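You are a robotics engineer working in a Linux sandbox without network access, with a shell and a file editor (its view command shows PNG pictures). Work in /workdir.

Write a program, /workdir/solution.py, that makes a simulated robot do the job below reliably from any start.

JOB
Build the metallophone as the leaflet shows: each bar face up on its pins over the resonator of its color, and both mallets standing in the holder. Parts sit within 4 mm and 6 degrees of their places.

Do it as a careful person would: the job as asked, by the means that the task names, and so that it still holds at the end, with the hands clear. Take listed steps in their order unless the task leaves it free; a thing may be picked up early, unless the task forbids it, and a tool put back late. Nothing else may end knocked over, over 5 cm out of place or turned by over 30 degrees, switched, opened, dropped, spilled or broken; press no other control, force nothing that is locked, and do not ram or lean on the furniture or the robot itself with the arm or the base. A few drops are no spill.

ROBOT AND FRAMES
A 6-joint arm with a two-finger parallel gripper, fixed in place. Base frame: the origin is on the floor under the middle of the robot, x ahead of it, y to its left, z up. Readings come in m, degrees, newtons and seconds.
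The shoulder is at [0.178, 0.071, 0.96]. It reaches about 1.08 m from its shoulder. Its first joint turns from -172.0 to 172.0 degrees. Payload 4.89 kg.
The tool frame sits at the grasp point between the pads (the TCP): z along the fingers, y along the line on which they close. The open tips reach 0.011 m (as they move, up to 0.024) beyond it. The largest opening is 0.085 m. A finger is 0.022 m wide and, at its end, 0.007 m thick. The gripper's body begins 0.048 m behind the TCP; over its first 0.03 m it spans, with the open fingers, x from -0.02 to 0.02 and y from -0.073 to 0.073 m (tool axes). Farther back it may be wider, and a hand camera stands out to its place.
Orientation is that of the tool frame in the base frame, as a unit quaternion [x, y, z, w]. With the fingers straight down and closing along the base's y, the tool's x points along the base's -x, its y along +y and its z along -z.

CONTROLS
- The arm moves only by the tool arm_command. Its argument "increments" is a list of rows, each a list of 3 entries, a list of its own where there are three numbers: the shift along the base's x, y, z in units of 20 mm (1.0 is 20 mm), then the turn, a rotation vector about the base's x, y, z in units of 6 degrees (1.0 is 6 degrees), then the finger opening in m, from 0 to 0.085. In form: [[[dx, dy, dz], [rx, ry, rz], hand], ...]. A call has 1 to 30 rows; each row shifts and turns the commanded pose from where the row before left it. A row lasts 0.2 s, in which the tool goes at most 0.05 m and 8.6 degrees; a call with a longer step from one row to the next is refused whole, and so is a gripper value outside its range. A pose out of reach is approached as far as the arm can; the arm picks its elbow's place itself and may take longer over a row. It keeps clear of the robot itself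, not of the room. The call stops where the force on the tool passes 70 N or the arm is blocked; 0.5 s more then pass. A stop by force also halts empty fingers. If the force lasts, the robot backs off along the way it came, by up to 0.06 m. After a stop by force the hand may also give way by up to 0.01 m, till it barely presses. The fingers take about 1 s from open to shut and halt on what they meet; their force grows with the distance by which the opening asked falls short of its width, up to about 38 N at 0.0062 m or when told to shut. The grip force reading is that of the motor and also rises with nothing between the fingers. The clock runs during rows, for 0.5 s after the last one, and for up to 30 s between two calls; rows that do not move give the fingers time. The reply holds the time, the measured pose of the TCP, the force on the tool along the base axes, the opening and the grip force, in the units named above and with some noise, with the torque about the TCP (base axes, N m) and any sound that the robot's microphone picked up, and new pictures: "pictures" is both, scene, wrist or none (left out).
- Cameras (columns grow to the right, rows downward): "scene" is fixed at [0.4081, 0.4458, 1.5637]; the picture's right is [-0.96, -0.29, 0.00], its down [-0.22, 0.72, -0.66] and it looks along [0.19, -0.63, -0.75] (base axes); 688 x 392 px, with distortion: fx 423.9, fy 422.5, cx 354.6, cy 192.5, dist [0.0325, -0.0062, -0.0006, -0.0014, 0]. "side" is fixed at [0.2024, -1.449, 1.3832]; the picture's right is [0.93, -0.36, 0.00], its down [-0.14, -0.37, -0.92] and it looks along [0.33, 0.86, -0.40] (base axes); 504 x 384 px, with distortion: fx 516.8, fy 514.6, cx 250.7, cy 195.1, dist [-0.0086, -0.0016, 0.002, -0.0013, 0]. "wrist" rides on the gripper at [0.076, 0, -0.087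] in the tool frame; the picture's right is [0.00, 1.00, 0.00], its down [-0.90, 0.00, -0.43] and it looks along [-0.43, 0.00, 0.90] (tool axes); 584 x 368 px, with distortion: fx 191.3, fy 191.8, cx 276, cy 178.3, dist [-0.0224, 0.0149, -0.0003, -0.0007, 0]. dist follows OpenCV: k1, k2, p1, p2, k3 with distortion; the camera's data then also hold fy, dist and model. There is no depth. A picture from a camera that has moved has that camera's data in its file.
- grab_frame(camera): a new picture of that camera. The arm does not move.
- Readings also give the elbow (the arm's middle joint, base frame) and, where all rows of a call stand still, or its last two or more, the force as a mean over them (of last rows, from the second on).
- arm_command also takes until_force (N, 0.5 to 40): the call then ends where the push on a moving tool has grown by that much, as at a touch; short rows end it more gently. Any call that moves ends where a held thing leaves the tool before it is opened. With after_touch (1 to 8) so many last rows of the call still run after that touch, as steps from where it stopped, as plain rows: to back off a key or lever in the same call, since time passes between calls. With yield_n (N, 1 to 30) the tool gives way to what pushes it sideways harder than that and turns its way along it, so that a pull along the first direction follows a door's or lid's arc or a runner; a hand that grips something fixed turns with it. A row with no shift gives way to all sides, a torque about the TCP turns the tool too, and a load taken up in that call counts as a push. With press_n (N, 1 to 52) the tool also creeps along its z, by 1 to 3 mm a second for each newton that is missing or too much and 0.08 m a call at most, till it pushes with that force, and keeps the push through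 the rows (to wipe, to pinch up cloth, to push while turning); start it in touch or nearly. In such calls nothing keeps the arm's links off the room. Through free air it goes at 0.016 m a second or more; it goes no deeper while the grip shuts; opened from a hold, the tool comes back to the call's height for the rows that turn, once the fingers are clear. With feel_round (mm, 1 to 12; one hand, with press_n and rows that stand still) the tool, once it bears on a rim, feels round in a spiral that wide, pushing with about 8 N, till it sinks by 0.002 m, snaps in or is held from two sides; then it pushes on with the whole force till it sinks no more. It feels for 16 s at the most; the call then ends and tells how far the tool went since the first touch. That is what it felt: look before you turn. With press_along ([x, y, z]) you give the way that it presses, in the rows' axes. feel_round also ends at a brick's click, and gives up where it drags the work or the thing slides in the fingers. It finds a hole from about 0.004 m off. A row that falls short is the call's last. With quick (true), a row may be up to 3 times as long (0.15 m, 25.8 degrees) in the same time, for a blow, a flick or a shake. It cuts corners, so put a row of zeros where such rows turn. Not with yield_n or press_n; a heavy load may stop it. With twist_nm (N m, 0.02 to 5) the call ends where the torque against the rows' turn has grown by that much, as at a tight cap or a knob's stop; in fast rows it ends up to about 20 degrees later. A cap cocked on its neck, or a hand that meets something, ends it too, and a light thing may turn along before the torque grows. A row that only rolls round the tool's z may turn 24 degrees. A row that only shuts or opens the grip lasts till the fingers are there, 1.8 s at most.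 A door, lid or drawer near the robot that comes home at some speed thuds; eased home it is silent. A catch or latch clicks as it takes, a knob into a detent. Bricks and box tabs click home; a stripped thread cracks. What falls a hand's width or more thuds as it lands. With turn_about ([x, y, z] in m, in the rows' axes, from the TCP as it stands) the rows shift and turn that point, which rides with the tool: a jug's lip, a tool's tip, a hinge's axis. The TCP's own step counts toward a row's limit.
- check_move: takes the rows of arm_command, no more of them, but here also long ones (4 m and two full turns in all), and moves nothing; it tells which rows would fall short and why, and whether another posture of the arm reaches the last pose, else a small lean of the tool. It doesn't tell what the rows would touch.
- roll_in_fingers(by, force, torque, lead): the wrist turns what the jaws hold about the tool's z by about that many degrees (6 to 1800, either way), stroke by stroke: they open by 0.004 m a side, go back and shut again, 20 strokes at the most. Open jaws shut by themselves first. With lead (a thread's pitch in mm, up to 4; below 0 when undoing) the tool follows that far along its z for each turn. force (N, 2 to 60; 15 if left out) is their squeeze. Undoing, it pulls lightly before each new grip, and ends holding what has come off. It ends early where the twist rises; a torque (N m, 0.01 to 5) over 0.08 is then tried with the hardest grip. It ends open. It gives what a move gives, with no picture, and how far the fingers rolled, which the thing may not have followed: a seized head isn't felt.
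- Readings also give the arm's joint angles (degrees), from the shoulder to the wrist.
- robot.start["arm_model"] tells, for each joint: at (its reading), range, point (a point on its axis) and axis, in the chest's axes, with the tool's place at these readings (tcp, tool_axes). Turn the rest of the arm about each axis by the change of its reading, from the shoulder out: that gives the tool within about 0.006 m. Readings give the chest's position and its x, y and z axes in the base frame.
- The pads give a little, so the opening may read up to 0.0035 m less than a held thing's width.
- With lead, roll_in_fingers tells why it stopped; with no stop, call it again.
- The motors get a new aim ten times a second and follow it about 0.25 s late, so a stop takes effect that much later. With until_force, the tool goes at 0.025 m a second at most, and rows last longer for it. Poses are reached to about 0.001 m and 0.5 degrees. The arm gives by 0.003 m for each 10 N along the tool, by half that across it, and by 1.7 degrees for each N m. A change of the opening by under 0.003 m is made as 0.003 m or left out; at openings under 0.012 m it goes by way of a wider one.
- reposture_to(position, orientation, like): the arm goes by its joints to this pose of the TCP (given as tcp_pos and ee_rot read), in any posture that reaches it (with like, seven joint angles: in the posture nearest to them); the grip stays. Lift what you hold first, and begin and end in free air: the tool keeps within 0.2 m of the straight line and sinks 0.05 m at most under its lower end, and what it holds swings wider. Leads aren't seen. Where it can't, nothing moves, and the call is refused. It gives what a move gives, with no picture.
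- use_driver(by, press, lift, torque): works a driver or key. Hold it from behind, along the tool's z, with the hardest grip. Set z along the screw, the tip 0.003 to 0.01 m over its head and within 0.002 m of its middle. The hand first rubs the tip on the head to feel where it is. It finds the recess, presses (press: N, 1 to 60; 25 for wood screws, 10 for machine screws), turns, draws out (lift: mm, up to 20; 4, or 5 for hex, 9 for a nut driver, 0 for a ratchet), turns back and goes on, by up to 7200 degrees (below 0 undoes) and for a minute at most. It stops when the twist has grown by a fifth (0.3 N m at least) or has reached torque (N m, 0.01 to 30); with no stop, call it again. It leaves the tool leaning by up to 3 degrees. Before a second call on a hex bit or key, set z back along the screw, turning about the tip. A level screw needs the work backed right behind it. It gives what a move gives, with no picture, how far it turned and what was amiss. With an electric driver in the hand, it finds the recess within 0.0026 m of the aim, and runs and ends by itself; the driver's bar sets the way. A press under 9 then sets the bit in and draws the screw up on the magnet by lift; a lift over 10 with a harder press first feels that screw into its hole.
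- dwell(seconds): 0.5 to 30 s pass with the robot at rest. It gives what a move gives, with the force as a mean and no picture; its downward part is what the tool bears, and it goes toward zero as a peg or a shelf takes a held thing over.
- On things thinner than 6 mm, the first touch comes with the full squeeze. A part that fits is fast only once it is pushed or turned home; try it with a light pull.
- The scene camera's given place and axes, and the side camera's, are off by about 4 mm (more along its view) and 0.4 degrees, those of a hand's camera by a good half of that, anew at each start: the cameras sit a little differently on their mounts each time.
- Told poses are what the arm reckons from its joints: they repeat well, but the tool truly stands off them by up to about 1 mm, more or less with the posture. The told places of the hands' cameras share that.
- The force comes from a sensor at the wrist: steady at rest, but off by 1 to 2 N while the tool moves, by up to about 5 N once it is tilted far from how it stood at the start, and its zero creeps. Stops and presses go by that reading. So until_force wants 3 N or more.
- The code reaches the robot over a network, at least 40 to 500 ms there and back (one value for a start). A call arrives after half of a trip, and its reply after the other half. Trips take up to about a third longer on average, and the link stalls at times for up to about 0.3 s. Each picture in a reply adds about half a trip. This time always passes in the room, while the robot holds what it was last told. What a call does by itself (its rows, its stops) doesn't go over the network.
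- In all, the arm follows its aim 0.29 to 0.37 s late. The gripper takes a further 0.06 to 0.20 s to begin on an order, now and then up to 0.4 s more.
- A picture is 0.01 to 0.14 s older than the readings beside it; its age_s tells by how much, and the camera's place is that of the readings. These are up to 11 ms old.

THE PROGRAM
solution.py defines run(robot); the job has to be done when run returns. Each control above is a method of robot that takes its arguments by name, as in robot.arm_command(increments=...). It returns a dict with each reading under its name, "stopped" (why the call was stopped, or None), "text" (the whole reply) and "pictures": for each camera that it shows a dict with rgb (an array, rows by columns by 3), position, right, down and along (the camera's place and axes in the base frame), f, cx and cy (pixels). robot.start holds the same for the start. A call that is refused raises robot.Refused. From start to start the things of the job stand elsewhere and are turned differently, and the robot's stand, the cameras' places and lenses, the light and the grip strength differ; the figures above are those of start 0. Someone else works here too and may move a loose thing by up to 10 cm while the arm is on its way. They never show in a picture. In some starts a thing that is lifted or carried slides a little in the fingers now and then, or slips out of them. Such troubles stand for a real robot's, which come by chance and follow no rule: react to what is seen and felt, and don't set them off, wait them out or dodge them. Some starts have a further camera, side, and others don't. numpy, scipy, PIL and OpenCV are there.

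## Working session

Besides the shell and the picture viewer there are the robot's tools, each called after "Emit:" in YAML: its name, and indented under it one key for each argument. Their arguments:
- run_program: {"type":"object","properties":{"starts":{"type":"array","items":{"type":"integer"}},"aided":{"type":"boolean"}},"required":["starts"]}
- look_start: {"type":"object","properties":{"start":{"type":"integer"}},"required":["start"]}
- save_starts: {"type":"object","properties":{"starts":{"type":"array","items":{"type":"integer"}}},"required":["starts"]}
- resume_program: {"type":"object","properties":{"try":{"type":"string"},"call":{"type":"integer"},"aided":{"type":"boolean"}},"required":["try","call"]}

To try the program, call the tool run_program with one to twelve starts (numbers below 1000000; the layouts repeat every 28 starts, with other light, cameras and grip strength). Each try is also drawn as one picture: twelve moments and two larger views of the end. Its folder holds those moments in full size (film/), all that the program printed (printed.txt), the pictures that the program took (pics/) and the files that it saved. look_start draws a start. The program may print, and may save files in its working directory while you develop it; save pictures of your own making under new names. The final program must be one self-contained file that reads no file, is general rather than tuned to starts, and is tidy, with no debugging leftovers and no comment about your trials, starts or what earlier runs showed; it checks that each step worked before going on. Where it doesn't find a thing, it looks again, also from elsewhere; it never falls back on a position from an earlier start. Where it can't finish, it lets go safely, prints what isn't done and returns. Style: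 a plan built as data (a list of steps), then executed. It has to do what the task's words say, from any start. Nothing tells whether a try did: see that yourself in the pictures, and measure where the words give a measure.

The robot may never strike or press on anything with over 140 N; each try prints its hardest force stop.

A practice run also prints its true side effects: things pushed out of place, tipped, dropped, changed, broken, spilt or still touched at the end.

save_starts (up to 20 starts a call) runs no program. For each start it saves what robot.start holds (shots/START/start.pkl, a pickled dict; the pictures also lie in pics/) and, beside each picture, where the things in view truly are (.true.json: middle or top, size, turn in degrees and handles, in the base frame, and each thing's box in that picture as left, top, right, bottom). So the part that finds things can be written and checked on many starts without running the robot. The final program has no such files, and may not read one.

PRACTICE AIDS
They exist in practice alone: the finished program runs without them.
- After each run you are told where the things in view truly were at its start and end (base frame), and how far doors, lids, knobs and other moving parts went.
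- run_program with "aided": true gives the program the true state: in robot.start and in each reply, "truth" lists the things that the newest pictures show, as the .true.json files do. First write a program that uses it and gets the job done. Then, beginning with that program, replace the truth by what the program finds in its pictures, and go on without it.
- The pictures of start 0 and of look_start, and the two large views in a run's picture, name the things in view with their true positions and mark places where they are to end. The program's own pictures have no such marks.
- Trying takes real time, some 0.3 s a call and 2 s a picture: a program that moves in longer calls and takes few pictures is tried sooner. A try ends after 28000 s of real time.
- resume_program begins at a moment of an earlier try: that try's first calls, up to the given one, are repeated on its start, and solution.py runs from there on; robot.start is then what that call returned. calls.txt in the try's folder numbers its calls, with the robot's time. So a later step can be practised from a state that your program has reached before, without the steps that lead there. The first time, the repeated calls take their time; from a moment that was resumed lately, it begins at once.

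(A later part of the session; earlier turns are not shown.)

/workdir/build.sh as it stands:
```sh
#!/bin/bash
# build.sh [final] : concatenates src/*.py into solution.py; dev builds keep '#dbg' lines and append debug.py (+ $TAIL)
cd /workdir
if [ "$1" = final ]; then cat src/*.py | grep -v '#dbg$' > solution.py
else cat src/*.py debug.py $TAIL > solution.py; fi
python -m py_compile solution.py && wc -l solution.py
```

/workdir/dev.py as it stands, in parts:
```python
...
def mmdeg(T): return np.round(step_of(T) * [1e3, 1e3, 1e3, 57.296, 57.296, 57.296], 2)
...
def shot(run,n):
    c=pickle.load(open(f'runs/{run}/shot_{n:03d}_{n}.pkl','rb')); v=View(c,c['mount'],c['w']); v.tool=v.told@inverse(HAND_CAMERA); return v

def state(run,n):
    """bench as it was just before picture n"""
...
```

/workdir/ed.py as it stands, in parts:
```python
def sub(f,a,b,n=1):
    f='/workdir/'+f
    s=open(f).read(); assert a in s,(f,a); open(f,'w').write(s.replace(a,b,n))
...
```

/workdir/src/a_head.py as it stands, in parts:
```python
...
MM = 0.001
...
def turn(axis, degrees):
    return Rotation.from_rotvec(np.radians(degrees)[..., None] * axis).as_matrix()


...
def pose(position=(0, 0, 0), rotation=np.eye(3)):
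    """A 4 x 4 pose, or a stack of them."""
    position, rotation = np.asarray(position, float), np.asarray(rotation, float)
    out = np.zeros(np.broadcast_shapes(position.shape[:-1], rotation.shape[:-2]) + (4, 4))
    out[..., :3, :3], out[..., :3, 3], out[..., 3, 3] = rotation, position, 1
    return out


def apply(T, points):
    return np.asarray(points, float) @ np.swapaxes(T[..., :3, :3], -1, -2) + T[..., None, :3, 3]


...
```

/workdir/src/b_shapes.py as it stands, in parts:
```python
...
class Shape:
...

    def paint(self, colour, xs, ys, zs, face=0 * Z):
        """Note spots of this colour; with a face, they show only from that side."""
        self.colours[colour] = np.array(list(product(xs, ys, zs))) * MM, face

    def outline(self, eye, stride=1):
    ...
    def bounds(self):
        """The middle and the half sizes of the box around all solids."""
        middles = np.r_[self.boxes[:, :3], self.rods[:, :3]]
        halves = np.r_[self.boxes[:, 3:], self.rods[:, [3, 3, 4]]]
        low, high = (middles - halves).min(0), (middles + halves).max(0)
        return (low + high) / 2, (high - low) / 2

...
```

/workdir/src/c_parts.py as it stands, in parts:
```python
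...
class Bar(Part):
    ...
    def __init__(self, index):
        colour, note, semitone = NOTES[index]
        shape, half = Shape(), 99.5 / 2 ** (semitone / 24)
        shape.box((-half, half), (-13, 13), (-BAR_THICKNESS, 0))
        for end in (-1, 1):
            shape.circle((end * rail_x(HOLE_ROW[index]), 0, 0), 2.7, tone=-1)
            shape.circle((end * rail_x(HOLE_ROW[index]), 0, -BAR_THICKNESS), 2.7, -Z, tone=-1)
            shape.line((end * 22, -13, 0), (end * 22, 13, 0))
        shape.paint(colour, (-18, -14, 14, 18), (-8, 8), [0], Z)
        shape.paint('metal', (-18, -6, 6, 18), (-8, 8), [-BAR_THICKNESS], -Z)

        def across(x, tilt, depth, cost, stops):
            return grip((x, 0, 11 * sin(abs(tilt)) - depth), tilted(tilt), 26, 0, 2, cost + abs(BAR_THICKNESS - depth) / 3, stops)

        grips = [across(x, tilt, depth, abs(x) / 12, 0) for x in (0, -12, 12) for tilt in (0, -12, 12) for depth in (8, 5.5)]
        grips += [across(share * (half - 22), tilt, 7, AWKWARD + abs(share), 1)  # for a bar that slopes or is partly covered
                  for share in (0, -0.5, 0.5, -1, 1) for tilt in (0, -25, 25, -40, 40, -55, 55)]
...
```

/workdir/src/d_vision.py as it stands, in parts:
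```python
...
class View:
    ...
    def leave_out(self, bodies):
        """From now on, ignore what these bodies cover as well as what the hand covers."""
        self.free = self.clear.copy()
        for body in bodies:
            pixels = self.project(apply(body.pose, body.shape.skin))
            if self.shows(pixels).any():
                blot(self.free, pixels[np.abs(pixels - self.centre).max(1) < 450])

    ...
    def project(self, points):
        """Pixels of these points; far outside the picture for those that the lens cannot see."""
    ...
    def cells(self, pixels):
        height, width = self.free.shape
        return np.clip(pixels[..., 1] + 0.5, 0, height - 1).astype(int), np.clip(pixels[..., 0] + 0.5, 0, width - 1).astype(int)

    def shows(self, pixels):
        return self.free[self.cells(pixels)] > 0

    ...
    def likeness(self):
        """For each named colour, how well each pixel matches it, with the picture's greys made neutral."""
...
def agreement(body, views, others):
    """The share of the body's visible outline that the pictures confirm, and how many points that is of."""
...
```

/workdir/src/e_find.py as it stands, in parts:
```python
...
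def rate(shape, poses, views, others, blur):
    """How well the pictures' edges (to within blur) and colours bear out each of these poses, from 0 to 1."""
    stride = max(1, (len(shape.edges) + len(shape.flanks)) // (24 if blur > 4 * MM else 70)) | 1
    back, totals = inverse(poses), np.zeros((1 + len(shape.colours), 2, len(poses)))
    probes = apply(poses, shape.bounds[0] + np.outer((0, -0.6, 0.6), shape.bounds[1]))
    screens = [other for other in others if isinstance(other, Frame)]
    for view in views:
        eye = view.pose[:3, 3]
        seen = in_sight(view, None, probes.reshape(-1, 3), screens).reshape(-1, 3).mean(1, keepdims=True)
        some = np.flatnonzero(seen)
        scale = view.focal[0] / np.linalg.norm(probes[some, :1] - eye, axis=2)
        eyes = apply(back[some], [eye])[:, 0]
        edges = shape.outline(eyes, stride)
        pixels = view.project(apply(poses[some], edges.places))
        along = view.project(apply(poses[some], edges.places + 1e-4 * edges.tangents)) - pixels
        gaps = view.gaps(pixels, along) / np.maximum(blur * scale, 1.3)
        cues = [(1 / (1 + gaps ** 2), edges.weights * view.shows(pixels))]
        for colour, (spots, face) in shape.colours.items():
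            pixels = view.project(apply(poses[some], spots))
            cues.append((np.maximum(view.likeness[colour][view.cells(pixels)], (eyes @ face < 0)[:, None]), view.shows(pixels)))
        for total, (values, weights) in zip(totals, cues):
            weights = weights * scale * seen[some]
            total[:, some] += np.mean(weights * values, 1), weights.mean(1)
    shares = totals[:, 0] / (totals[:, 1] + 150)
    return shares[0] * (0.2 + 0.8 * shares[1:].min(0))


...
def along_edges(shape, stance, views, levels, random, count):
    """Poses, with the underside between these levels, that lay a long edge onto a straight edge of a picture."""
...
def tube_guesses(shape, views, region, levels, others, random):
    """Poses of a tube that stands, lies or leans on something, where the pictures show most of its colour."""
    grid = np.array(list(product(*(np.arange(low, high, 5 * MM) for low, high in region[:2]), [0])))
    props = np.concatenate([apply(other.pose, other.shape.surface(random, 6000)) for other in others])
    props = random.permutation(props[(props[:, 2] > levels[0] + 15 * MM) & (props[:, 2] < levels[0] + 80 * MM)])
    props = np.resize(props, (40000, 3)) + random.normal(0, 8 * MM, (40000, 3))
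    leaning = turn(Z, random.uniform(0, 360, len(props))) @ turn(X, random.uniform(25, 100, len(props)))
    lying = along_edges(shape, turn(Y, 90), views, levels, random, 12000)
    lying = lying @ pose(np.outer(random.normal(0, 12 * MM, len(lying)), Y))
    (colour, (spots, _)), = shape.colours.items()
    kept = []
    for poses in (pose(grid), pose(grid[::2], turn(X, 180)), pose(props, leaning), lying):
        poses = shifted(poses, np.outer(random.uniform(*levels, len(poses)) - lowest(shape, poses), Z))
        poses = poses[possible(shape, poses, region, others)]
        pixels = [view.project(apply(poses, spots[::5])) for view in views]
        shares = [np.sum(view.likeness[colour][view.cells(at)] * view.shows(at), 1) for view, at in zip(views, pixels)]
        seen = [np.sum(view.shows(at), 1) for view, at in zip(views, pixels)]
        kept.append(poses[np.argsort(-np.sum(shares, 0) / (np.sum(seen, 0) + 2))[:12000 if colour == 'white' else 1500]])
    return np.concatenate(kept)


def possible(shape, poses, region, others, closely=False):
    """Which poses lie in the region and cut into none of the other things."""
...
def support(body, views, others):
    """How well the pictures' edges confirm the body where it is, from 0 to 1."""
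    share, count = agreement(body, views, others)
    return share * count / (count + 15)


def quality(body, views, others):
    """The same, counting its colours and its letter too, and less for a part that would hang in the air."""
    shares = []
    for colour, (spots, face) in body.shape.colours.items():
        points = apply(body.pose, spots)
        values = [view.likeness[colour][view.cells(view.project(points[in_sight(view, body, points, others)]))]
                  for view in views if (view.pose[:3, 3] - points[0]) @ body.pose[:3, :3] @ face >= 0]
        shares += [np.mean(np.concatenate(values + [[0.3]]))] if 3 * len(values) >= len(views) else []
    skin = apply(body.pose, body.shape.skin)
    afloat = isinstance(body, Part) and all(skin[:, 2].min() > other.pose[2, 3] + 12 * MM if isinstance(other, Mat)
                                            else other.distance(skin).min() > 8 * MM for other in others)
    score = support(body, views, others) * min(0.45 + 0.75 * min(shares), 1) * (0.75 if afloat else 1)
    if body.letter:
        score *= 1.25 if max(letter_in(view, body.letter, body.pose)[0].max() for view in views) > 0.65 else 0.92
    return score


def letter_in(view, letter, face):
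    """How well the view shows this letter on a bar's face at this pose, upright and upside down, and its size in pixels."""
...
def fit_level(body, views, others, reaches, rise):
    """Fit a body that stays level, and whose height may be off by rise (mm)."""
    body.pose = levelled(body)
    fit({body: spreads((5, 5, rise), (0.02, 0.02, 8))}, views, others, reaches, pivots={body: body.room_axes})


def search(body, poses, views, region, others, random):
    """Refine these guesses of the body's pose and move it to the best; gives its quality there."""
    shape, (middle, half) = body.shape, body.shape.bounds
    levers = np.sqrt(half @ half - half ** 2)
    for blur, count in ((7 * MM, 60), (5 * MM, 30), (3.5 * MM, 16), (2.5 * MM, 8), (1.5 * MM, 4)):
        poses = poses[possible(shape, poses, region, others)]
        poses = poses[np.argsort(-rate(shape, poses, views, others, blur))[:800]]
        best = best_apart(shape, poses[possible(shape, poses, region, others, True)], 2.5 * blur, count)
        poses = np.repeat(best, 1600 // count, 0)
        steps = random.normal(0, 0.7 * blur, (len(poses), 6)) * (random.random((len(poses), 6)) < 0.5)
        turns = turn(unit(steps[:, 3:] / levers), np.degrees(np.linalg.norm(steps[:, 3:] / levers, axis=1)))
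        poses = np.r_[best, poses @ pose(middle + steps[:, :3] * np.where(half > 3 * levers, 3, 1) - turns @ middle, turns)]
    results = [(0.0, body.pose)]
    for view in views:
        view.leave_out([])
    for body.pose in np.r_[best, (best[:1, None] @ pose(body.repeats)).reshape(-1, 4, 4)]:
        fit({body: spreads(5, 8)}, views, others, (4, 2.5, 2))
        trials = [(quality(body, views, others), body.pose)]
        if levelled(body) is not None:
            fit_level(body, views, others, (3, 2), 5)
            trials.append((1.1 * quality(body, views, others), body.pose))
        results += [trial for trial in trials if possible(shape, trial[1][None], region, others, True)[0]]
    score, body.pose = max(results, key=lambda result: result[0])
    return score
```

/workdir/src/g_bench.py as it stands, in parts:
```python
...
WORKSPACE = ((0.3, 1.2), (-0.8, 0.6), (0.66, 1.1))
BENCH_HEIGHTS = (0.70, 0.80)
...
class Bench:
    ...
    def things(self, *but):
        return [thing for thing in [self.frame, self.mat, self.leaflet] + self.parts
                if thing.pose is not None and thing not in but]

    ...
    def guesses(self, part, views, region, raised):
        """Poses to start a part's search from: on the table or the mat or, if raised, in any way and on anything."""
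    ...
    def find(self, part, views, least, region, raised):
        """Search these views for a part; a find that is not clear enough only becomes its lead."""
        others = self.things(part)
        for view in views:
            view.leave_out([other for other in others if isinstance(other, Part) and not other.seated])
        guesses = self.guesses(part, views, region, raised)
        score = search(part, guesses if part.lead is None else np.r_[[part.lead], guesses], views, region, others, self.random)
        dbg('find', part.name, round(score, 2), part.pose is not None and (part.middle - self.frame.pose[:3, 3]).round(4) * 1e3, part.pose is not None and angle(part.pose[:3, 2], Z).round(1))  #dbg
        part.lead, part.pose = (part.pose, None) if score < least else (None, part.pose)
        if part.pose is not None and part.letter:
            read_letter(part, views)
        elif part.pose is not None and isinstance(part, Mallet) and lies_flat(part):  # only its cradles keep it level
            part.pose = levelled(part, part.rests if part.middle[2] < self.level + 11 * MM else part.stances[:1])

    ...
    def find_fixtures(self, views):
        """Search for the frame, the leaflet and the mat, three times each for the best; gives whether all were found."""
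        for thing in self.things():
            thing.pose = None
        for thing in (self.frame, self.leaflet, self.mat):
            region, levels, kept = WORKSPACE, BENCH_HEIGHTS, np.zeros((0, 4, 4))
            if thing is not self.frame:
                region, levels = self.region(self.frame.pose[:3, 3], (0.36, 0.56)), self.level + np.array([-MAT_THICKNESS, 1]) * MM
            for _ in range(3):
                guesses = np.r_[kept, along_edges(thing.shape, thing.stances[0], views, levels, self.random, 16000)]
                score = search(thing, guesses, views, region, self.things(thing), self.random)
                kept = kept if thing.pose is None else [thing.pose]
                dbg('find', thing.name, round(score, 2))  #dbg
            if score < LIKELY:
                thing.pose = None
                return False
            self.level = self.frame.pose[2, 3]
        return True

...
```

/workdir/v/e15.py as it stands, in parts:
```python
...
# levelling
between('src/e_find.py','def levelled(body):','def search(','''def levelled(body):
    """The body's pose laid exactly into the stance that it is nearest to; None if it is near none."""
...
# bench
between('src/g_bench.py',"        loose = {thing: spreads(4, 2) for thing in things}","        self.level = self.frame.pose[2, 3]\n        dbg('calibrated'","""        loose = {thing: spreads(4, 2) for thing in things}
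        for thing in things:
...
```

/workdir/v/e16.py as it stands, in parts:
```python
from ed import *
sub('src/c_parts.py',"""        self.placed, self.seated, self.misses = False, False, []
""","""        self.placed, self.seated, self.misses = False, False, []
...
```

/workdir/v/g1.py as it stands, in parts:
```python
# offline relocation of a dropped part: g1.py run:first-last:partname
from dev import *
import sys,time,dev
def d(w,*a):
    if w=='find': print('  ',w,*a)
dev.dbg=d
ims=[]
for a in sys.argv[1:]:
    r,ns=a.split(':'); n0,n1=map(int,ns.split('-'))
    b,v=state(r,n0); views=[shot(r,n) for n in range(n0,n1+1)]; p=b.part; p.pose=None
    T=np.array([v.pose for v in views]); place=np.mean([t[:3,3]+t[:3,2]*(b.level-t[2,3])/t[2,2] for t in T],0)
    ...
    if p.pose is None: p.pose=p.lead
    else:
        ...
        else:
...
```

```bash
cd /workdir && export OMP_NUM_THREADS=1 && cat > v/q2.py <<'E'
from dev import *
import dev
r='017_start3'
b,v=state(r,14)
E=[p for p in b.parts if p.name=='E bar'][0]
views=[shot(r,n) for n in range(1,14)]
true=b.frame.pose@pose((.0805,.312,.015),turn(Z,-90))
others=b.things()
for view in views: view.leave_out([o for o in others if isinstance(o,Part)])
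print([rate(E.shape,true[None],views,others,bl*MM).round(2) for bl in (7,5,3.5,2.5,1.5)])
region=b.region(b.frame.pose[:3,3],(.36,.56))
for raised in (False,True):
    g=b.guesses(E,views,region,raised); g=g[possible(E.shape,g,region,others)]
    s=rate(E.shape,g,views,others,7*MM); o=np.argsort(-s)
    d=np.linalg.norm(apply(g,[E.shape.bounds[0]])[:,0]-apply(true,[E.shape.bounds[0]])[0],axis=1)
    near=(d<.012)&(g[:,2,2]>.9)&(np.abs(g[:,1,0])>.98)
    print(len(g),near.sum(),np.flatnonzero(near[o])[:10],s[o][[0,10,100,800]].round(2),s[near].max() if near.any() else 0)
    print((g[o[:8],:3,3]-b.frame.pose[:3,3]).round(3),g[o[:8],2,2].round(1))
for v in views: v.leave_out([])
E.pose=true; fit_level(E,views,others,(3,2),5); print(quality(E,views,others),support(E,views,others),mmdeg(inverse(true)@E.pose))
for v in views:
    px=v.project(apply(E.pose,E.shape.colours['yellow'][0])); print(np.round(agreement(E,[v],others),2),letter_in(v,'E',E.pose)[0].round(2),v.likeness['yellow'][v.cells(px)].mean().round(2),v.shows(px).mean(), v.rgb[v.cells(px)].mean(0).round())
E
python v/q2.py
```

```text
[array([0.57]), array([0.52]), array([0.46]), array([0.41]), array([0.38])]
7582 8 [ 0  1  2  4  5  7 22 23] [0.57 0.29 0.16 0.1 ] 0.5730054385283342
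[[0.081 0.309 0.017]
 [0.086 0.316 0.015]
 [0.077 0.314 0.016]
 [0.092 0.311 0.005]
 [0.089 0.312 0.012]
 [0.079 0.322 0.016]
 [0.089 0.323 0.008]
 [0.08  0.322 0.011]] [1. 1. 1. 1. 1. 1. 1. 1.]
37474 34 [ 120  257  614  644  728  760  824 1015 1017 1054] [0.66 0.62 0.56 0.49] 0.5583162683381089
[[-0.215 -0.005  0.003]
 [-0.214 -0.029  0.004]
 [-0.217 -0.034 -0.001]
 [-0.216 -0.009 -0.   ]
 [ 0.185 -0.034  0.078]
 [ 0.192 -0.038  0.07 ]
 [-0.084 -0.006  0.146]
 [-0.216 -0.054  0.004]] [-1.  -1.  -1.  -1.  -1.  -0.9  0.2 -1. ]
0.6926642574461593 0.5701433535183962 [0.26 0.29 1.17 0.02 0.02 0.3 ]
[ 0.61 40.74] [0. 0.] 0.64 1.0 [243. 224. 110.]
[ 0.48 30.92] [0.5  0.19] 0.62 1.0 [211. 194.  93.]
[ 0.37 12.71] [0.22 0.27] 0.42 1.0 [199. 184.  97.]
[0. 0.] [0. 0.] 0.16 0.0 [180. 132.  80.]
[0. 0.] [0. 0.] 0.0 0.0 [168. 134. 102.]
[ 0.54 24.42] [0. 0.] 0.7 1.0 [251. 227. 115.]
[ 0.88 85.55] [0.86 0.26] 0.93 1.0 [242. 222.  98.]
[  0.36 145.23] [0.83 0.54] 0.93 1.0 [230. 206.  80.]
[  0.58 168.81] [0.92 0.4 ] 0.99 1.0 [232. 202.  67.]
[ 0.57 22.31] [0. 0.] 0.41 1.0 [233. 214. 105.]
[ 0.82 61.4 ] [0.54 0.12] 0.68 1.0 [236. 216.  92.]
[0. 0.] [0. 0.] 0.0 0.0 [37. 24. 14.]
[0. 0.] [0. 0.] 0.01 0.0 [191. 152.  98.]
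```

```bash
cd /workdir && export OMP_NUM_THREADS=1 && python - <<'E'
from ed import *
sub('src/b_shapes.py','''    def paint(self, colour, xs, ys, zs, face=0 * Z):
        """Note spots of this colour; with a face, they show only from that side."""
        self.colours[colour] = np.array(list(product(xs, ys, zs))) * MM, face
''','''    def paint(self, colour, xs, ys, zs, face=0 * Z, unseen=1.0):
        """Note spots of this colour; with a face, they show only from that side, and count as unseen from the other."""
        self.colours[colour] = np.array(list(product(xs, ys, zs))) * MM, face, unseen
''')
sub('src/c_parts.py',"(-8, 8), [0], Z)","(-8, 8), [0], Z, 0.45)")
sub('src/e_find.py','''        for colour, (spots, face) in shape.colours.items():
            pixels = view.project(apply(poses[some], spots))
            cues.append((np.maximum(view.likeness[colour][view.cells(pixels)], (eyes @ face < 0)[:, None]), view.shows(pixels)))
''','''        for colour, (spots, face, unseen) in shape.colours.items():
            pixels = view.project(apply(poses[some], spots))
            cues.append((np.where((eyes @ face < 0)[:, None], unseen, view.likeness[colour][view.cells(pixels)]), view.shows(pixels)))
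''')
sub('src/e_find.py',"(colour, (spots, _)), = shape","(colour, (spots, *_)), = shape")
sub('src/e_find.py',"for colour, (spots, face) in body.shape.colours.items():","for colour, (spots, face, _) in body.shape.colours.items():")
sub('src/e_find.py','''def search(body, poses, views, region, others, random):
    """Refine these guesses of the body's pose and move it to the best; gives its quality there."""
''','''def search(body, poses, views, region, others, random, lead=None):
    """Refine these guesses of the body's pose and move it to the best of them and the lead; gives its quality there."""
''')
sub('src/e_find.py','''    for body.pose in np.r_[best, (best[:1, None] @ pose(body.repeats)).reshape(-1, 4, 4)]:
''','''    for body.pose in [*best, *(best[:1, None] @ pose(body.repeats)).reshape(-1, 4, 4), *[lead] * (lead is not None)]:
''')
sub('src/g_bench.py','''        guesses = self.guesses(part, views, region, raised)
        score = search(part, guesses if part.lead is None else np.r_[[part.lead], guesses], views, region, others, self.random)
''','''        score = search(part, self.guesses(part, views, region, raised), views, region, others, self.random, part.lead)
''')
sub('src/g_bench.py','''            region, levels, kept = WORKSPACE, BENCH_HEIGHTS, np.zeros((0, 4, 4))
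''','''            region, levels = WORKSPACE, BENCH_HEIGHTS
''')
sub('src/g_bench.py','''                guesses = np.r_[kept, along_edges(thing.shape, thing.stances[0], views, levels, self.random, 16000)]
                score = search(thing, guesses, views, region, self.things(thing), self.random)
                kept = kept if thing.pose is None else [thing.pose]
''','''                guesses = along_edges(thing.shape, thing.stances[0], views, levels, self.random, 16000)
                score = search(thing, guesses, views, region, self.things(thing), self.random, thing.pose)
''')
E
grep -n "colours" src/*.py v/*.py | grep -v 'def ' | cut -c1-140; sed -n '791,812p;982,1000p' runs/017_start3/log.txt | grep -oE 'pic[0-9]+' | tr '\n' ' '
```

```text
src/a_head.py:4:colours, and measured by fitting the model's edges to the hand camera's pictures. Grasps are chosen
src/b_shapes.py:7:    """Solids (boxes, and rods along z), with the edges and colours that a picture shows of them.
src/b_shapes.py:14:        self.boxes, self.rods, self.colours = np.zeros((0, 6)), np.zeros((0, 5)), {}
src/b_shapes.py:55:        self.colours[colour] = np.array(list(product(xs, ys, zs))) * MM, face, unseen
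src/e_find.py:4:    """How well the pictures' edges (to within blur) and colours bear out each of these poses, from 0 to 1."""
src/e_find.py:6:    back, totals = inverse(poses), np.zeros((1 + len(shape.colours), 2, len(poses)))
src/e_find.py:20:        for colour, (spots, face, unseen) in shape.colours.items():
src/e_find.py:103:    (colour, (spots, *_)), = shape.colours.items()
src/e_find.py:144:    """The same, counting its colours and its letter too, and less for a part that would hang in the air."""
src/e_find.py:146:    for colour, (spots, face, _) in body.shape.colours.items():
v/q2.py:22:    px=v.project(apply(E.pose,E.shape.colours['yellow'][0])); print(np.round(agreement(E,[v],others),2),letter_in(v,'E',E.pose)[0
pic118 pic119 pic120 pic121 pic153 pic154 pic155 
```

```bash
cd /workdir && export OMP_NUM_THREADS=1 && time python v/g1.py 017_start3:118-121 017_start3:153-155
```

```text
   find B bar 0.28 [-323.4  217.5   14.4] 0.0
   find B bar 0.28 [-322.3  217.    15.2] 4.4
   find B bar 0.33 [-330.6  207.3    9.8] 30.0
   find B bar 0.87 [-70.8 199.1  65.5] 60.9
017_start3:118-121 B bar 9 s
   carry 3.1 stops 0 gcost 0.0 tilt 61>0 goal tilt 0 [ 0.    -0.1    0.101] 0.0015 0 s
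   find far mallet 0.48 [  70.6 -229.7   22. ] 96.3
   find far mallet 0.8 [  51.3 -246.3   47.2] 113.7
017_start3:153-155 far mallet 4 s
   carry 6.9 stops 0 gcost 0.0 tilt 49>2 goal tilt 88 [-0.185 -0.021  0.003] 0.005 2 s
real	0m15.677s
user	0m15.159s
sys	0m0.504s
```

View /workdir/v/a.png

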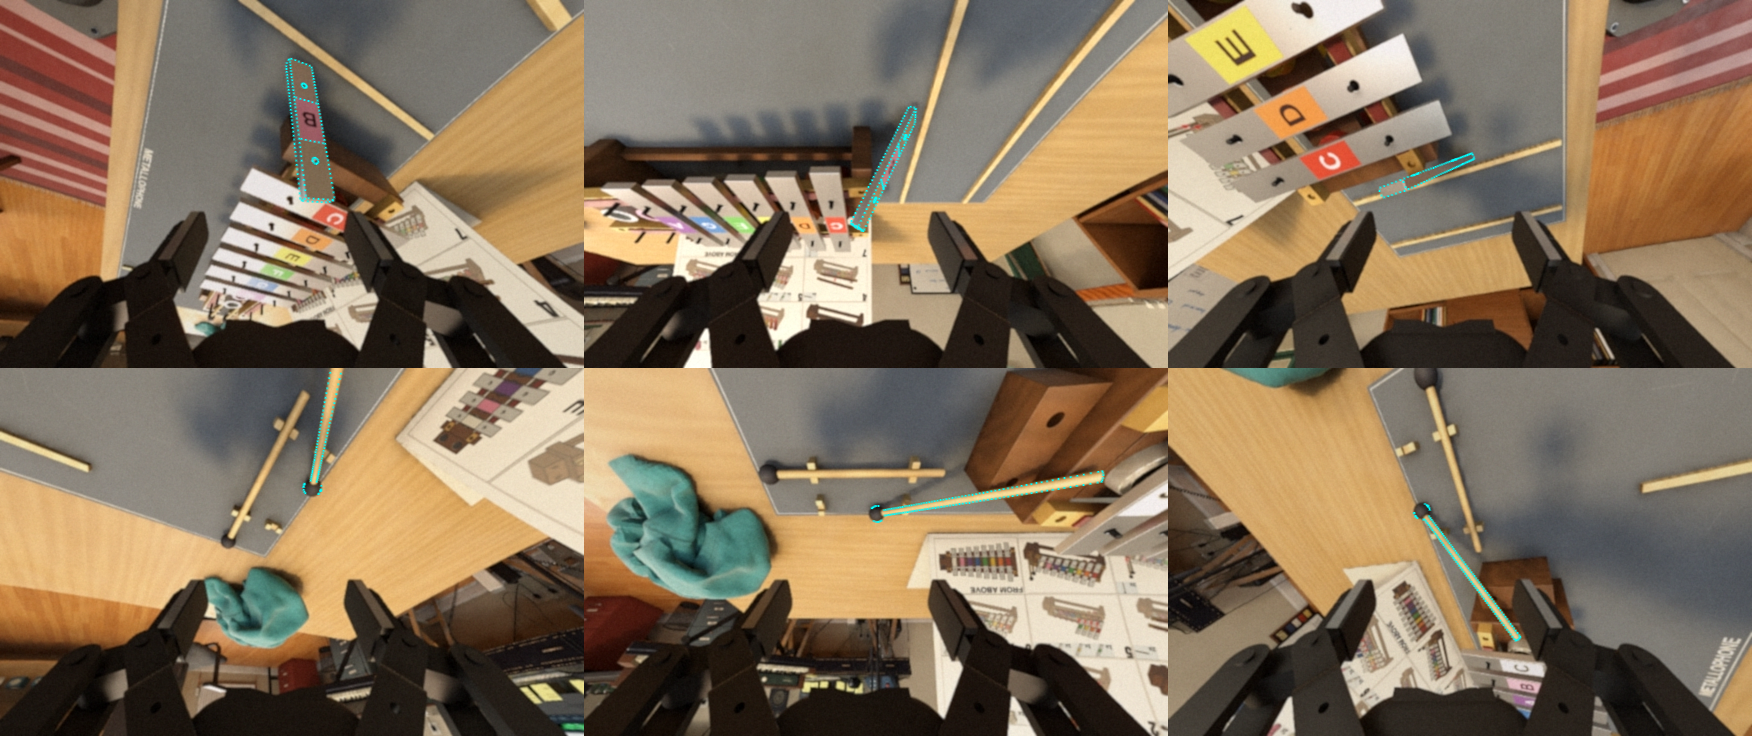

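```bash
cd /workdir && export OMP_NUM_THREADS=1 && TAIL= ./build.sh && cp -r src v/src_018 && (nohup python v/f4.py 007 014 015 017 > v/f4.out 2>&1 &)
```

```text
1871 solution.py
```

Emit:
run_program:
  starts: [32,41,45,37,66,50]

```text
start 32: the program ran to its end; ended at 838 s after 329 calls; force stops 0; side effects: none; picture: runs/018_start32/film.png
truly, at the start (base frame, m): pin rail middle [0.56, -0.27, 0.765], turned -90.0 degrees; pin rail middle [0.615, -0.27, 0.765], turned -90.0 degrees; low c tone bar middle [0.718, 0.06, 0.76], turned -90.0 degrees; red resonator middle [0.719, -0.561, 0.788], turned -70.0 degrees; d tone bar middle [0.55, 0.06, 0.76], turned -90.0 degrees; orange resonator middle [0.668, -0.626, 0.784], turned -90.0 degrees; e tone bar middle [0.83, 0.06, 0.76], turned -90.0 degrees; yellow resonator middle [0.728, -0.686, 0.78], turned -90.0 degrees; f tone bar middle [0.606, 0.06, 0.76], turned -90.0 degrees; green resonator middle [0.609, -0.497, 0.778], turned -174.0 degrees; g tone bar middle [0.55, -0.6, 0.76], turned -90.0 degrees; blue resonator middle [0.661, -0.696, 0.775], turned -4.0 degrees; a tone bar middle [0.774, 0.06, 0.76], turned -90.0 degrees; purple resonator middle [0.728, -0.626, 0.772], turned -90.0 degrees; b tone bar middle [0.662, 0.06, 0.76], turned -90.0 degrees; pink resonator middle [0.886, -0.412, 0.761], turned 68.0 degrees
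truly, at the end (base frame, m): pin rail middle [0.796, -0.252, 0.841], turned -93.0 degrees; pin rail middle [0.703, -0.252, 0.841], turned -87.0 degrees; low c tone bar middle [0.749, -0.112, 0.846], turned 0.0 degrees; red resonator middle [0.75, -0.113, 0.798], turned -41.0 degrees; d tone bar middle [0.749, -0.151, 0.846], turned 0.0 degrees; orange resonator middle [0.75, -0.152, 0.802], turned -81.0 degrees; e tone bar middle [0.749, -0.191, 0.846], turned 0.0 degrees; yellow resonator middle [0.75, -0.193, 0.806], turned -125.0 degrees; f tone bar middle [0.749, -0.231, 0.846], turned 0.0 degrees; green resonator middle [0.75, -0.233, 0.808], turned -146.0 degrees; g tone bar middle [0.749, -0.271, 0.846], turned 0.0 degrees; blue resonator middle [0.75, -0.272, 0.811], turned -19.0 degrees; a tone bar middle [0.75, -0.311, 0.846], turned 0.0 degrees; purple resonator middle [0.749, -0.312, 0.814], turned -117.0 degrees; b tone bar middle [0.749, -0.351, 0.846], turned 0.0 degrees; pink resonator middle [0.75, -0.352, 0.817], turned 118.0 degrees
The metallophone is built.

start 41: the program did not end by itself; ended at 64 s after 24 calls; force stops 0; side effects: none; picture: runs/018_start41/film.png
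truly, at the start (base frame, m): pin rail middle [0.66, -0.17, 0.765], turned -90.0 degrees; pin rail middle [0.715, -0.17, 0.765], turned -90.0 degrees; low c tone bar middle [0.818, 0.16, 0.76], turned -90.0 degrees; red resonator middle [0.828, -0.466, 0.788], turned -90.0 degrees; d tone bar middle [0.65, 0.16, 0.76], turned -90.0 degrees; orange resonator middle [0.768, -0.526, 0.784], turned -90.0 degrees; e tone bar middle [0.93, 0.16, 0.76], turned -90.0 degrees; yellow resonator middle [0.828, -0.586, 0.78], turned -90.0 degrees; f tone bar middle [0.706, 0.16, 0.76], turned -90.0 degrees; green resonator middle [0.768, -0.406, 0.778], turned -90.0 degrees; g tone bar middle [0.65, -0.5, 0.76], turned -90.0 degrees; blue resonator middle [0.768, -0.586, 0.775], turned -90.0 degrees; a tone bar middle [0.874, 0.16, 0.76], turned -90.0 degrees; purple resonator middle [0.828, -0.526, 0.772], turned -90.0 degrees; b tone bar middle [0.762, 0.16, 0.76], turned -90.0 degrees; pink resonator middle [0.768, -0.466, 0.769], turned -90.0 degrees
truly, at the end (base frame, m): pin rail middle [0.66, -0.17, 0.765], turned -90.0 degrees; pin rail middle [0.715, -0.17, 0.765], turned -90.0 degrees; low c tone bar middle [0.818, 0.16, 0.76], turned -90.0 degrees; red resonator middle [0.828, -0.466, 0.788], turned -90.0 degrees; d tone bar middle [0.65, 0.16, 0.76], turned -90.0 degrees; orange resonator middle [0.768, -0.526, 0.784], turned -90.0 degrees; e tone bar middle [0.93, 0.16, 0.76], turned -90.0 degrees; yellow resonator middle [0.828, -0.586, 0.78], turned -90.0 degrees; f tone bar middle [0.706, 0.16, 0.76], turned -90.0 degrees; green resonator middle [0.768, -0.406, 0.778], turned -90.0 degrees; g tone bar middle [0.65, -0.5, 0.76], turned -90.0 degrees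; blue resonator middle [0.768, -0.586, 0.775], turned -90.0 degrees; a tone bar middle [0.874, 0.16, 0.76], turned -90.0 degrees; purple resonator middle [0.828, -0.526, 0.772], turned -90.0 degrees; b tone bar middle [0.762, 0.16, 0.76], turned -90.0 degrees; pink resonator middle [0.768, -0.466, 0.769], turned -90.0 degrees

start 45: the program ran to its end; ended at 902 s after 344 calls; force stops 0; side effects: none; picture: runs/018_start45/film.png
truly, at the start (base frame, m): pin rail middle [0.597, -0.155, 0.748], turned 89.0 degrees; pin rail middle [0.715, -0.17, 0.765], turned -90.0 degrees; low c tone bar middle [0.818, 0.16, 0.76], turned -90.0 degrees; red resonator middle [0.828, -0.466, 0.788], turned -90.0 degrees; d tone bar middle [0.65, 0.16, 0.76], turned -90.0 degrees; orange resonator middle [0.659, -0.375, 0.784], turned -86.0 degrees; e tone bar middle [0.93, 0.16, 0.76], turned -90.0 degrees; yellow resonator middle [0.828, -0.586, 0.78], turned -90.0 degrees; f tone bar middle [0.706, 0.16, 0.76], turned -90.0 degrees; green resonator middle [0.768, -0.406, 0.778], turned -90.0 degrees; g tone bar middle [0.65, -0.5, 0.76], turned -90.0 degrees; blue resonator middle [0.777, -0.49, 0.775], turned 30.0 degrees; a tone bar middle [0.874, 0.16, 0.76], turned -90.0 degrees; purple resonator middle [0.829, -0.41, 0.772], turned 82.0 degrees; b tone bar middle [0.762, 0.16, 0.76], turned -90.0 degrees; pink resonator middle [0.669, -0.269, 0.769], turned -20.0 degrees
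truly, at the end (base frame, m): pin rail middle [0.896, -0.153, 0.841], turned -93.0 degrees; pin rail middle [0.804, -0.153, 0.841], turned -87.0 degrees; low c tone bar middle [0.851, -0.012, 0.846], turned 0.0 degrees; red resonator middle [0.85, -0.012, 0.798], turned -58.0 degrees; d tone bar middle [0.85, -0.052, 0.846], turned 0.0 degrees; orange resonator middle [0.85, -0.053, 0.802], turned -65.0 degrees; e tone bar middle [0.851, -0.092, 0.846], turned 0.0 degrees; yellow resonator middle [0.851, -0.092, 0.806], turned -145.0 degrees; f tone bar middle [0.851, -0.132, 0.846], turned 0.0 degrees; green resonator middle [0.85, -0.132, 0.808], turned -79.0 degrees; g tone bar middle [0.85, -0.172, 0.846], turned 0.0 degrees; blue resonator middle [0.851, -0.172, 0.811], turned 46.0 degrees; a tone bar middle [0.849, -0.212, 0.846], turned 0.0 degrees; purple resonator middle [0.851, -0.212, 0.814], turned 90.0 degrees; b tone bar middle [0.85, -0.252, 0.846], turned 0.0 degrees; pink resonator middle [0.85, -0.252, 0.817], turned -20.0 degrees
The metallophone is built.

start 37: the program ran to its end; ended at 686 s after 280 calls; force stops 0; side effects: none; picture: runs/018_start37/film.png
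truly, at the start (base frame, m): pin rail middle [0.66, -0.12, 0.765], turned -90.0 degrees; pin rail middle [0.715, -0.12, 0.765], turned -90.0 degrees; low c tone bar middle [0.818, 0.21, 0.76], turned -90.0 degrees; red resonator middle [0.957, -0.17, 0.788], turned 92.0 degrees; d tone bar middle [0.65, 0.21, 0.76], turned -90.0 degrees; orange resonator middle [0.768, -0.476, 0.784], turned -90.0 degrees; e tone bar middle [0.93, 0.21, 0.76], turned -90.0 degrees; yellow resonator middle [0.828, -0.536, 0.78], turned -90.0 degrees; f tone bar middle [0.706, 0.21, 0.76], turned -90.0 degrees; green resonator middle [0.768, -0.356, 0.778], turned -90.0 degrees; g tone bar middle [0.666, -0.402, 0.759], turned 90.0 degrees; blue resonator middle [0.768, -0.536, 0.775], turned -90.0 degrees; a tone bar middle [0.874, 0.21, 0.76], turned -90.0 degrees; purple resonator middle [0.828, -0.476, 0.772], turned -90.0 degrees; b tone bar middle [0.762, 0.21, 0.76], turned -90.0 degrees; pink resonator middle [0.71, -0.549, 0.769], turned -89.0 degrees
truly, at the end (base frame, m): pin rail middle [0.804, -0.101, 0.841], turned -87.0 degrees; pin rail middle [0.897, -0.102, 0.841], turned -93.0 degrees; low c tone bar middle [0.85, 0.038, 0.846], turned 0.0 degrees; red resonator middle [0.85, 0.038, 0.798], turned 101.0 degrees; d tone bar middle [0.851, -0.002, 0.846], turned 0.0 degrees; orange resonator middle [0.851, -0.002, 0.802], turned -63.0 degrees; e tone bar middle [0.85, -0.042, 0.846], turned 0.0 degrees; yellow resonator middle [0.851, -0.043, 0.806], turned -130.0 degrees; f tone bar middle [0.85, -0.082, 0.846], turned 0.0 degrees; green resonator middle [0.85, -0.082, 0.808], turned -68.0 degrees; g tone bar middle [0.85, -0.121, 0.846], turned 0.0 degrees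; blue resonator middle [0.851, -0.122, 0.811], turned -127.0 degrees; a tone bar middle [0.85, -0.162, 0.846], turned 0.0 degrees; purple resonator middle [0.85, -0.163, 0.814], turned -115.0 degrees; b tone bar middle [0.85, -0.201, 0.846], turned 0.0 degrees; pink resonator middle [0.85, -0.202, 0.817], turned -57.0 degrees
The metallophone is built.

start 66: the program ran to its end; ended at 736 s after 300 calls; force stops 0; side effects: none; picture: runs/018_start66/film.png
truly, at the start (base frame, m): pin rail middle [0.616, -0.12, 0.765], turned -82.0 degrees; pin rail middle [0.715, -0.12, 0.765], turned -90.0 degrees; low c tone bar middle [0.818, 0.21, 0.76], turned -90.0 degrees; red resonator middle [0.822, -0.429, 0.788], turned 95.0 degrees; d tone bar middle [0.65, 0.21, 0.76], turned -90.0 degrees; orange resonator middle [0.768, -0.476, 0.784], turned -90.0 degrees; e tone bar middle [0.93, 0.21, 0.76], turned -90.0 degrees; yellow resonator middle [0.828, -0.536, 0.78], turned -90.0 degrees; f tone bar middle [0.706, 0.21, 0.76], turned -90.0 degrees; green resonator middle [0.838, -0.355, 0.778], turned 117.0 degrees; g tone bar middle [0.65, -0.45, 0.76], turned -90.0 degrees; blue resonator middle [0.768, -0.536, 0.775], turned -90.0 degrees; a tone bar middle [0.874, 0.21, 0.76], turned -90.0 degrees; purple resonator middle [0.828, -0.476, 0.772], turned -90.0 degrees; b tone bar middle [0.762, 0.21, 0.76], turned -90.0 degrees; pink resonator middle [0.663, -0.335, 0.769], turned -5.0 degrees
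truly, at the end (base frame, m): pin rail middle [0.804, -0.103, 0.841], turned -87.0 degrees; pin rail middle [0.896, -0.102, 0.841], turned -93.0 degrees; low c tone bar middle [0.85, 0.037, 0.846], turned 0.0 degrees; red resonator middle [0.85, 0.037, 0.798], turned 124.0 degrees; d tone bar middle [0.85, -0.001, 0.846], turned 0.0 degrees; orange resonator middle [0.85, -0.003, 0.802], turned -69.0 degrees; e tone bar middle [0.85, -0.042, 0.846], turned 0.0 degrees; yellow resonator middle [0.85, -0.042, 0.806], turned -131.0 degrees; f tone bar middle [0.851, -0.081, 0.846], turned 0.0 degrees; green resonator middle [0.85, -0.082, 0.808], turned 116.0 degrees; g tone bar middle [0.85, -0.122, 0.846], turned 0.0 degrees; blue resonator middle [0.85, -0.122, 0.811], turned -119.0 degrees; a tone bar middle [0.85, -0.162, 0.846], turned 0.0 degrees; purple resonator middle [0.85, -0.163, 0.814], turned -109.0 degrees; b tone bar middle [0.85, -0.202, 0.846], turned 0.0 degrees; pink resonator middle [0.85, -0.203, 0.817], turned -53.0 degrees
The metallophone is built.

start 50: the program ran to its end; ended at 739 s after 302 calls; force stops 0; side effects: none; picture: runs/018_start50/film.png
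truly, at the start (base frame, m): pin rail middle [0.61, -0.22, 0.765], turned -90.0 degrees; pin rail middle [0.665, -0.22, 0.765], turned -90.0 degrees; low c tone bar middle [0.768, 0.11, 0.76], turned -90.0 degrees; red resonator middle [0.778, -0.516, 0.788], turned -90.0 degrees; d tone bar middle [0.6, 0.11, 0.76], turned -90.0 degrees; orange resonator middle [0.718, -0.576, 0.784], turned -90.0 degrees; e tone bar middle [0.88, 0.11, 0.76], turned -90.0 degrees; yellow resonator middle [0.778, -0.636, 0.78], turned -90.0 degrees; f tone bar middle [0.656, 0.11, 0.76], turned -90.0 degrees; green resonator middle [0.937, -0.329, 0.767], turned 134.0 degrees; g tone bar middle [0.586, -0.554, 0.76], turned 73.0 degrees; blue resonator middle [0.708, -0.628, 0.775], turned 118.0 degrees; a tone bar middle [0.824, 0.11, 0.76], turned -90.0 degrees; purple resonator middle [0.778, -0.576, 0.772], turned -90.0 degrees; b tone bar middle [0.712, 0.11, 0.76], turned -90.0 degrees; pink resonator middle [0.678, -0.443, 0.769], turned -117.0 degrees
truly, at the end (base frame, m): pin rail middle [0.754, -0.201, 0.841], turned -87.0 degrees; pin rail middle [0.846, -0.202, 0.841], turned -93.0 degrees; low c tone bar middle [0.799, -0.062, 0.846], turned 0.0 degrees; red resonator middle [0.801, -0.062, 0.798], turned -56.0 degrees; d tone bar middle [0.8, -0.102, 0.846], turned 0.0 degrees; orange resonator middle [0.8, -0.102, 0.802], turned -73.0 degrees; e tone bar middle [0.8, -0.142, 0.846], turned 0.0 degrees; yellow resonator middle [0.8, -0.142, 0.806], turned -146.0 degrees; f tone bar middle [0.799, -0.182, 0.846], turned 0.0 degrees; green resonator middle [0.8, -0.182, 0.808], turned 179.0 degrees; g tone bar middle [0.8, -0.221, 0.846], turned 0.0 degrees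; blue resonator middle [0.8, -0.221, 0.811], turned 115.0 degrees; a tone bar middle [0.799, -0.261, 0.846], turned 0.0 degrees; purple resonator middle [0.8, -0.261, 0.814], turned -109.0 degrees; b tone bar middle [0.8, -0.301, 0.846], turned 0.0 degrees; pink resonator middle [0.8, -0.303, 0.817], turned -108.0 degrees
The metallophone is built.
```

```bash
cd /workdir; tail -15 runs/018_start41/printed.txt | cut -c1-200; tail -5 runs/018_start41/log.txt | cut -c1-200; ls runs/018_start41 | head -30; cat v/f4.out | cut -c1-260
```

```text
find green resonator 0.82 [ -81.6 -253.9   29. ] 0.0
find blue resonator 0.82 [ -81.7 -434.2   25.5] 0.0
find purple resonator 0.76 [ -21.1 -374.3   21.7] 0.0
find pink resonator 0.81 [ -81.7 -314.    19.9] 0.0
find white resonator 0.58 [-256.8 -165.1    7. ] 81.9
calls.txt
film
film.png
log.txt
pics
printed.txt
shot_000_0.pkl
shot_001_1.pkl
shot_002_2.pkl
shot_003_3.pkl
shot_004_4.pkl
shot_005_5.pkl
shot_006_6.pkl
shot_007_7.pkl
shot_008_8.pkl
shot_009_9.pkl
shot_010_10.pkl
shot_011_11.pkl
shot_012_12.pkl
solution.py
007_start13 t=202 fq0.70>0.85 F[ 0.9  0.4 -0.6] m[ 1.2  2.7 -2.7] | white  q0.68 [-258. -166.    7.] t81.9 
007_start18 t=256 fq0.58>0.84 F[-0.9 -1.1 -0.9] m[ 0.5  0.7 -6.1] | white  q0.64 [129. -37.   6.] t81.9 
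007_start20 t=397 fq0.68>0.86 F[-0.   0.5  0.6] m[ 1.3  2.9 -1.3] | white  q0.69 [ 135. -126.   11.] t58.7 
007_start23 t=374 fq0.63>0.82 F[ 1.1 -1.  -1.1] m[-1.2  1.   0.3] | white  q0.64 [128. -49.   6.] t81.9 
007_start38 t=114 fq0.55>0.76 F[-1.4  0.4 -0.4] m[1.2 1.2 0.6] | mat q0.68 [-58. -19.  -4.] t0.0 | white  q0.67 [-137. -244.   19.] t0.0 | near p q0.67 e1 t16.1 | low C  q0.95 e1 t8.1 
007_start9 t=101 fq0.86>0.86 F[ 1.  -0.3 -1.1] m[ 0.3 -0.6  0.5] | mat q0.82 [-57. -19.  -4.] t0.1 | white  q0.76 [ -33. -306.   19.] t0.0 | G bar q0.97 e1 t5.5 
014_start10 t=96 fq0.74>0.81 F[-0.7 -0.4  0.7] m[0.1 0.7 1.4] | white  q0.70 [-137. -244.   19.] t0.0 | near p q0.79 e0 t16.2 
014_start0 t=123 fq0.68>0.80 F[0.8 1.2 0.2] m[ 0.1  2.1 -0.3] | white  q0.62 [ 136. -121.   11.] t60.1 
014_start13 t=116 fq0.71>0.83 F[ 0.6  0.4 -0.8] m[ 1.3  2.3 -2.4] | white  q0.69 [-258. -166.    7.] t81.9 
014_start19 t=142 fq0.69>0.77 F[-0.   1.9 -0.1] m[ 1.5 -2.2 -2.5] | white resonator LOST q0.42 | G bar q0.74 e1 t38.6 
014_start22 t=95 fq0.63>0.86 F[-0.5 -0.  -1.9] m[-1.3 -0.6 -4.3] | green  q0.73 e0 t51.2 | white  q0.83 [ -22. -254.   19.] t0.0 
014_start25 t=89 fq0.73>0.86 F[-1.5  0.1  1.1] m[-0.1  0.7  3.2] | yellow q0.70 e1 t46.3 | white  q0.84 [ -15. -432.   19.] t0.0 | near p q0.73 e1 t90.0 
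014_start9 t=89 fq0.85>0.86 F[ 0.9 -0.1 -0.3] m[ 0.6  0.1 -0.1] | white  q0.78 [ -33. -306.   19.] t0.0 | G bar q1.03 e1 t4.1 
014_start3 t=148 fq0.70>0.77 F[-1.4  0.8 -0.4] m[ 0.6 -0.9  3. ] | white resonator LOST q0.41 
015_start0 t=122 fq0.69>0.80 F[0.8 1.2 0.4] m[ 0.   2.1 -0.6] | white  q0.57 [ 136. -121.   11.] t60.2 
017_start3 t=115 fq0.74>0.76 F[-1.9  0.8  0.1] m[ 0.8 -0.6  2.9] | white  q0.71 [ -22. -254.   20.] t0.0 
multiprocessing.pool.RemoteTraceback: 
"""
Traceback (most recent call last):
  File "/workdir/v/f4.py", line 17, in run
    st=load(s) if s<34 else pickle.load(open(f'runs/{r}/start.pkl','rb'))
                                        ~~~~^^^^^^^^^^^^^^^^^^^^^^^^^^^^
FileNotFoundError: [Errno 2] No such file or directory: 'runs/015_start47/start.pkl'
"""

The above exception was the direct cause of the following exception:

Traceback (most recent call last):
  File "/workdir/v/f4.py", line 47, in <module>
    with Pool(2) as p: p.map(run,R,1)
                       ~~~~~^^^^^^^^^
FileNotFoundError: [Errno 2] No such file or directory: 'runs/015_start47/start.pkl'
```

```bash
cd /workdir && for s in 32 45 37 66 50; do echo == $s; grep -E 'STEP|TROUBLE|drag|^insert|^verify' runs/018_start$s/log.txt | awk '/^STEP/{if(n)printf "%s:%d%s ", name,c,t; name=$4$5; c=0; t=""; n=1} /^insert/{c++} /^TROUBLE/{t=t" ["$0"]"} /^drag/{t=t" [drag]"} END{print ""}'; grep -E '^verify' runs/018_start$s/log.txt | tail -10 | awk '{for(i=1;i<=NF;i++) if($i ~ /^0\.[0-9]+$/){printf "%s/%s ", $i,$(i+1); break}} END{print ""}'; done
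```

```text
== 32
parts:0 redresonator:1 orangeresonator:1 yellowresonator:12 greenresonator:1 blueresonator:1 purpleresonator:1 pinkresonator:4 [TROUBLE it is not where it was] whiteresonator:1 farpin:1 nearpin:1 lowC:1 Dbar:1 Ebar:1 Fbar:1 Gbar:1 Abar:1 Bbar:1 highC:1 farmallet:1 nearmallet:2 
0.78/1.5 0.82/1.2 0.82/1.2 0.75/0.8 0.73/0.9 0.8/0.4 0.82/0.6 0.73/0.8 0.75/1.7 0.76/2.0 
== 45
parts:0 redresonator:1 orangeresonator:1 yellowresonator:6 greenresonator:1 blueresonator:1 purpleresonator:1 pinkresonator:1 whiteresonator:20 farpin:2 nearpin:2 lowC:1 Dbar:1 Ebar:1 Fbar:1 Gbar:1 Abar:1 Bbar:1 highC:1 farmallet:1 nearmallet:2 
0.71/0.7 0.79/0.9 0.79/0.7 0.66/0.6 0.72/0.8 0.77/0.4 0.75/0.3 0.72/1.0 0.72/1.6 0.63/1.4 
== 37
parts:0 redresonator:6 orangeresonator:1 yellowresonator:1 greenresonator:1 blueresonator:1 purpleresonator:1 pinkresonator:1 whiteresonator:1 farpin:1 nearpin:1 lowC:1 Dbar:1 Ebar:1 Fbar:1 Gbar:1 Abar:1 Bbar:1 highC:1 farmallet:1 nearmallet:1 
0.8/0.6 0.86/0.6 0.87/0.3 0.77/0.8 0.75/1.7 0.83/0.5 0.84/0.7 0.75/0.8 0.76/0.9 0.69/0.8 
== 66
parts:0 redresonator:1 orangeresonator:1 yellowresonator:1 greenresonator:1 [TROUBLE the arm stopped on its way (stopped in row 6: the held thing left the tool; the commanded pose is now the measured one)] blueresonator:1 purpleresonator:1 pinkresonator:1 whiteresonator:1 farpin:1 nearpin:1 lowC:1 Dbar:1 Ebar:1 Fbar:1 Gbar:1 Abar:1 Bbar:1 highC:1 farmallet:1 nearmallet:1 
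0.77/0.6 0.84/1.3 0.81/0.2 0.74/1.1 0.75/0.7 0.83/0.4 0.82/0.3 0.74/0.6 0.78/1.1 0.73/0.8 
== 50
parts:0 redresonator:2 orangeresonator:1 yellowresonator:12 greenresonator:5 blueresonator:1 purpleresonator:1 pinkresonator:1 whiteresonator:1 farpin:1 nearpin:1 lowC:1 Dbar:1 Ebar:1 Fbar:1 Gbar:1 Abar:1 Bbar:1 highC:1 farmallet:1 nearmallet:1 
0.8/0.5 0.84/0.3 0.81/0.5 0.81/0.5 0.77/0.3 0.83/0.6 0.84/0.5 0.78/1.1 0.8/1.0 0.75/0.9 
```

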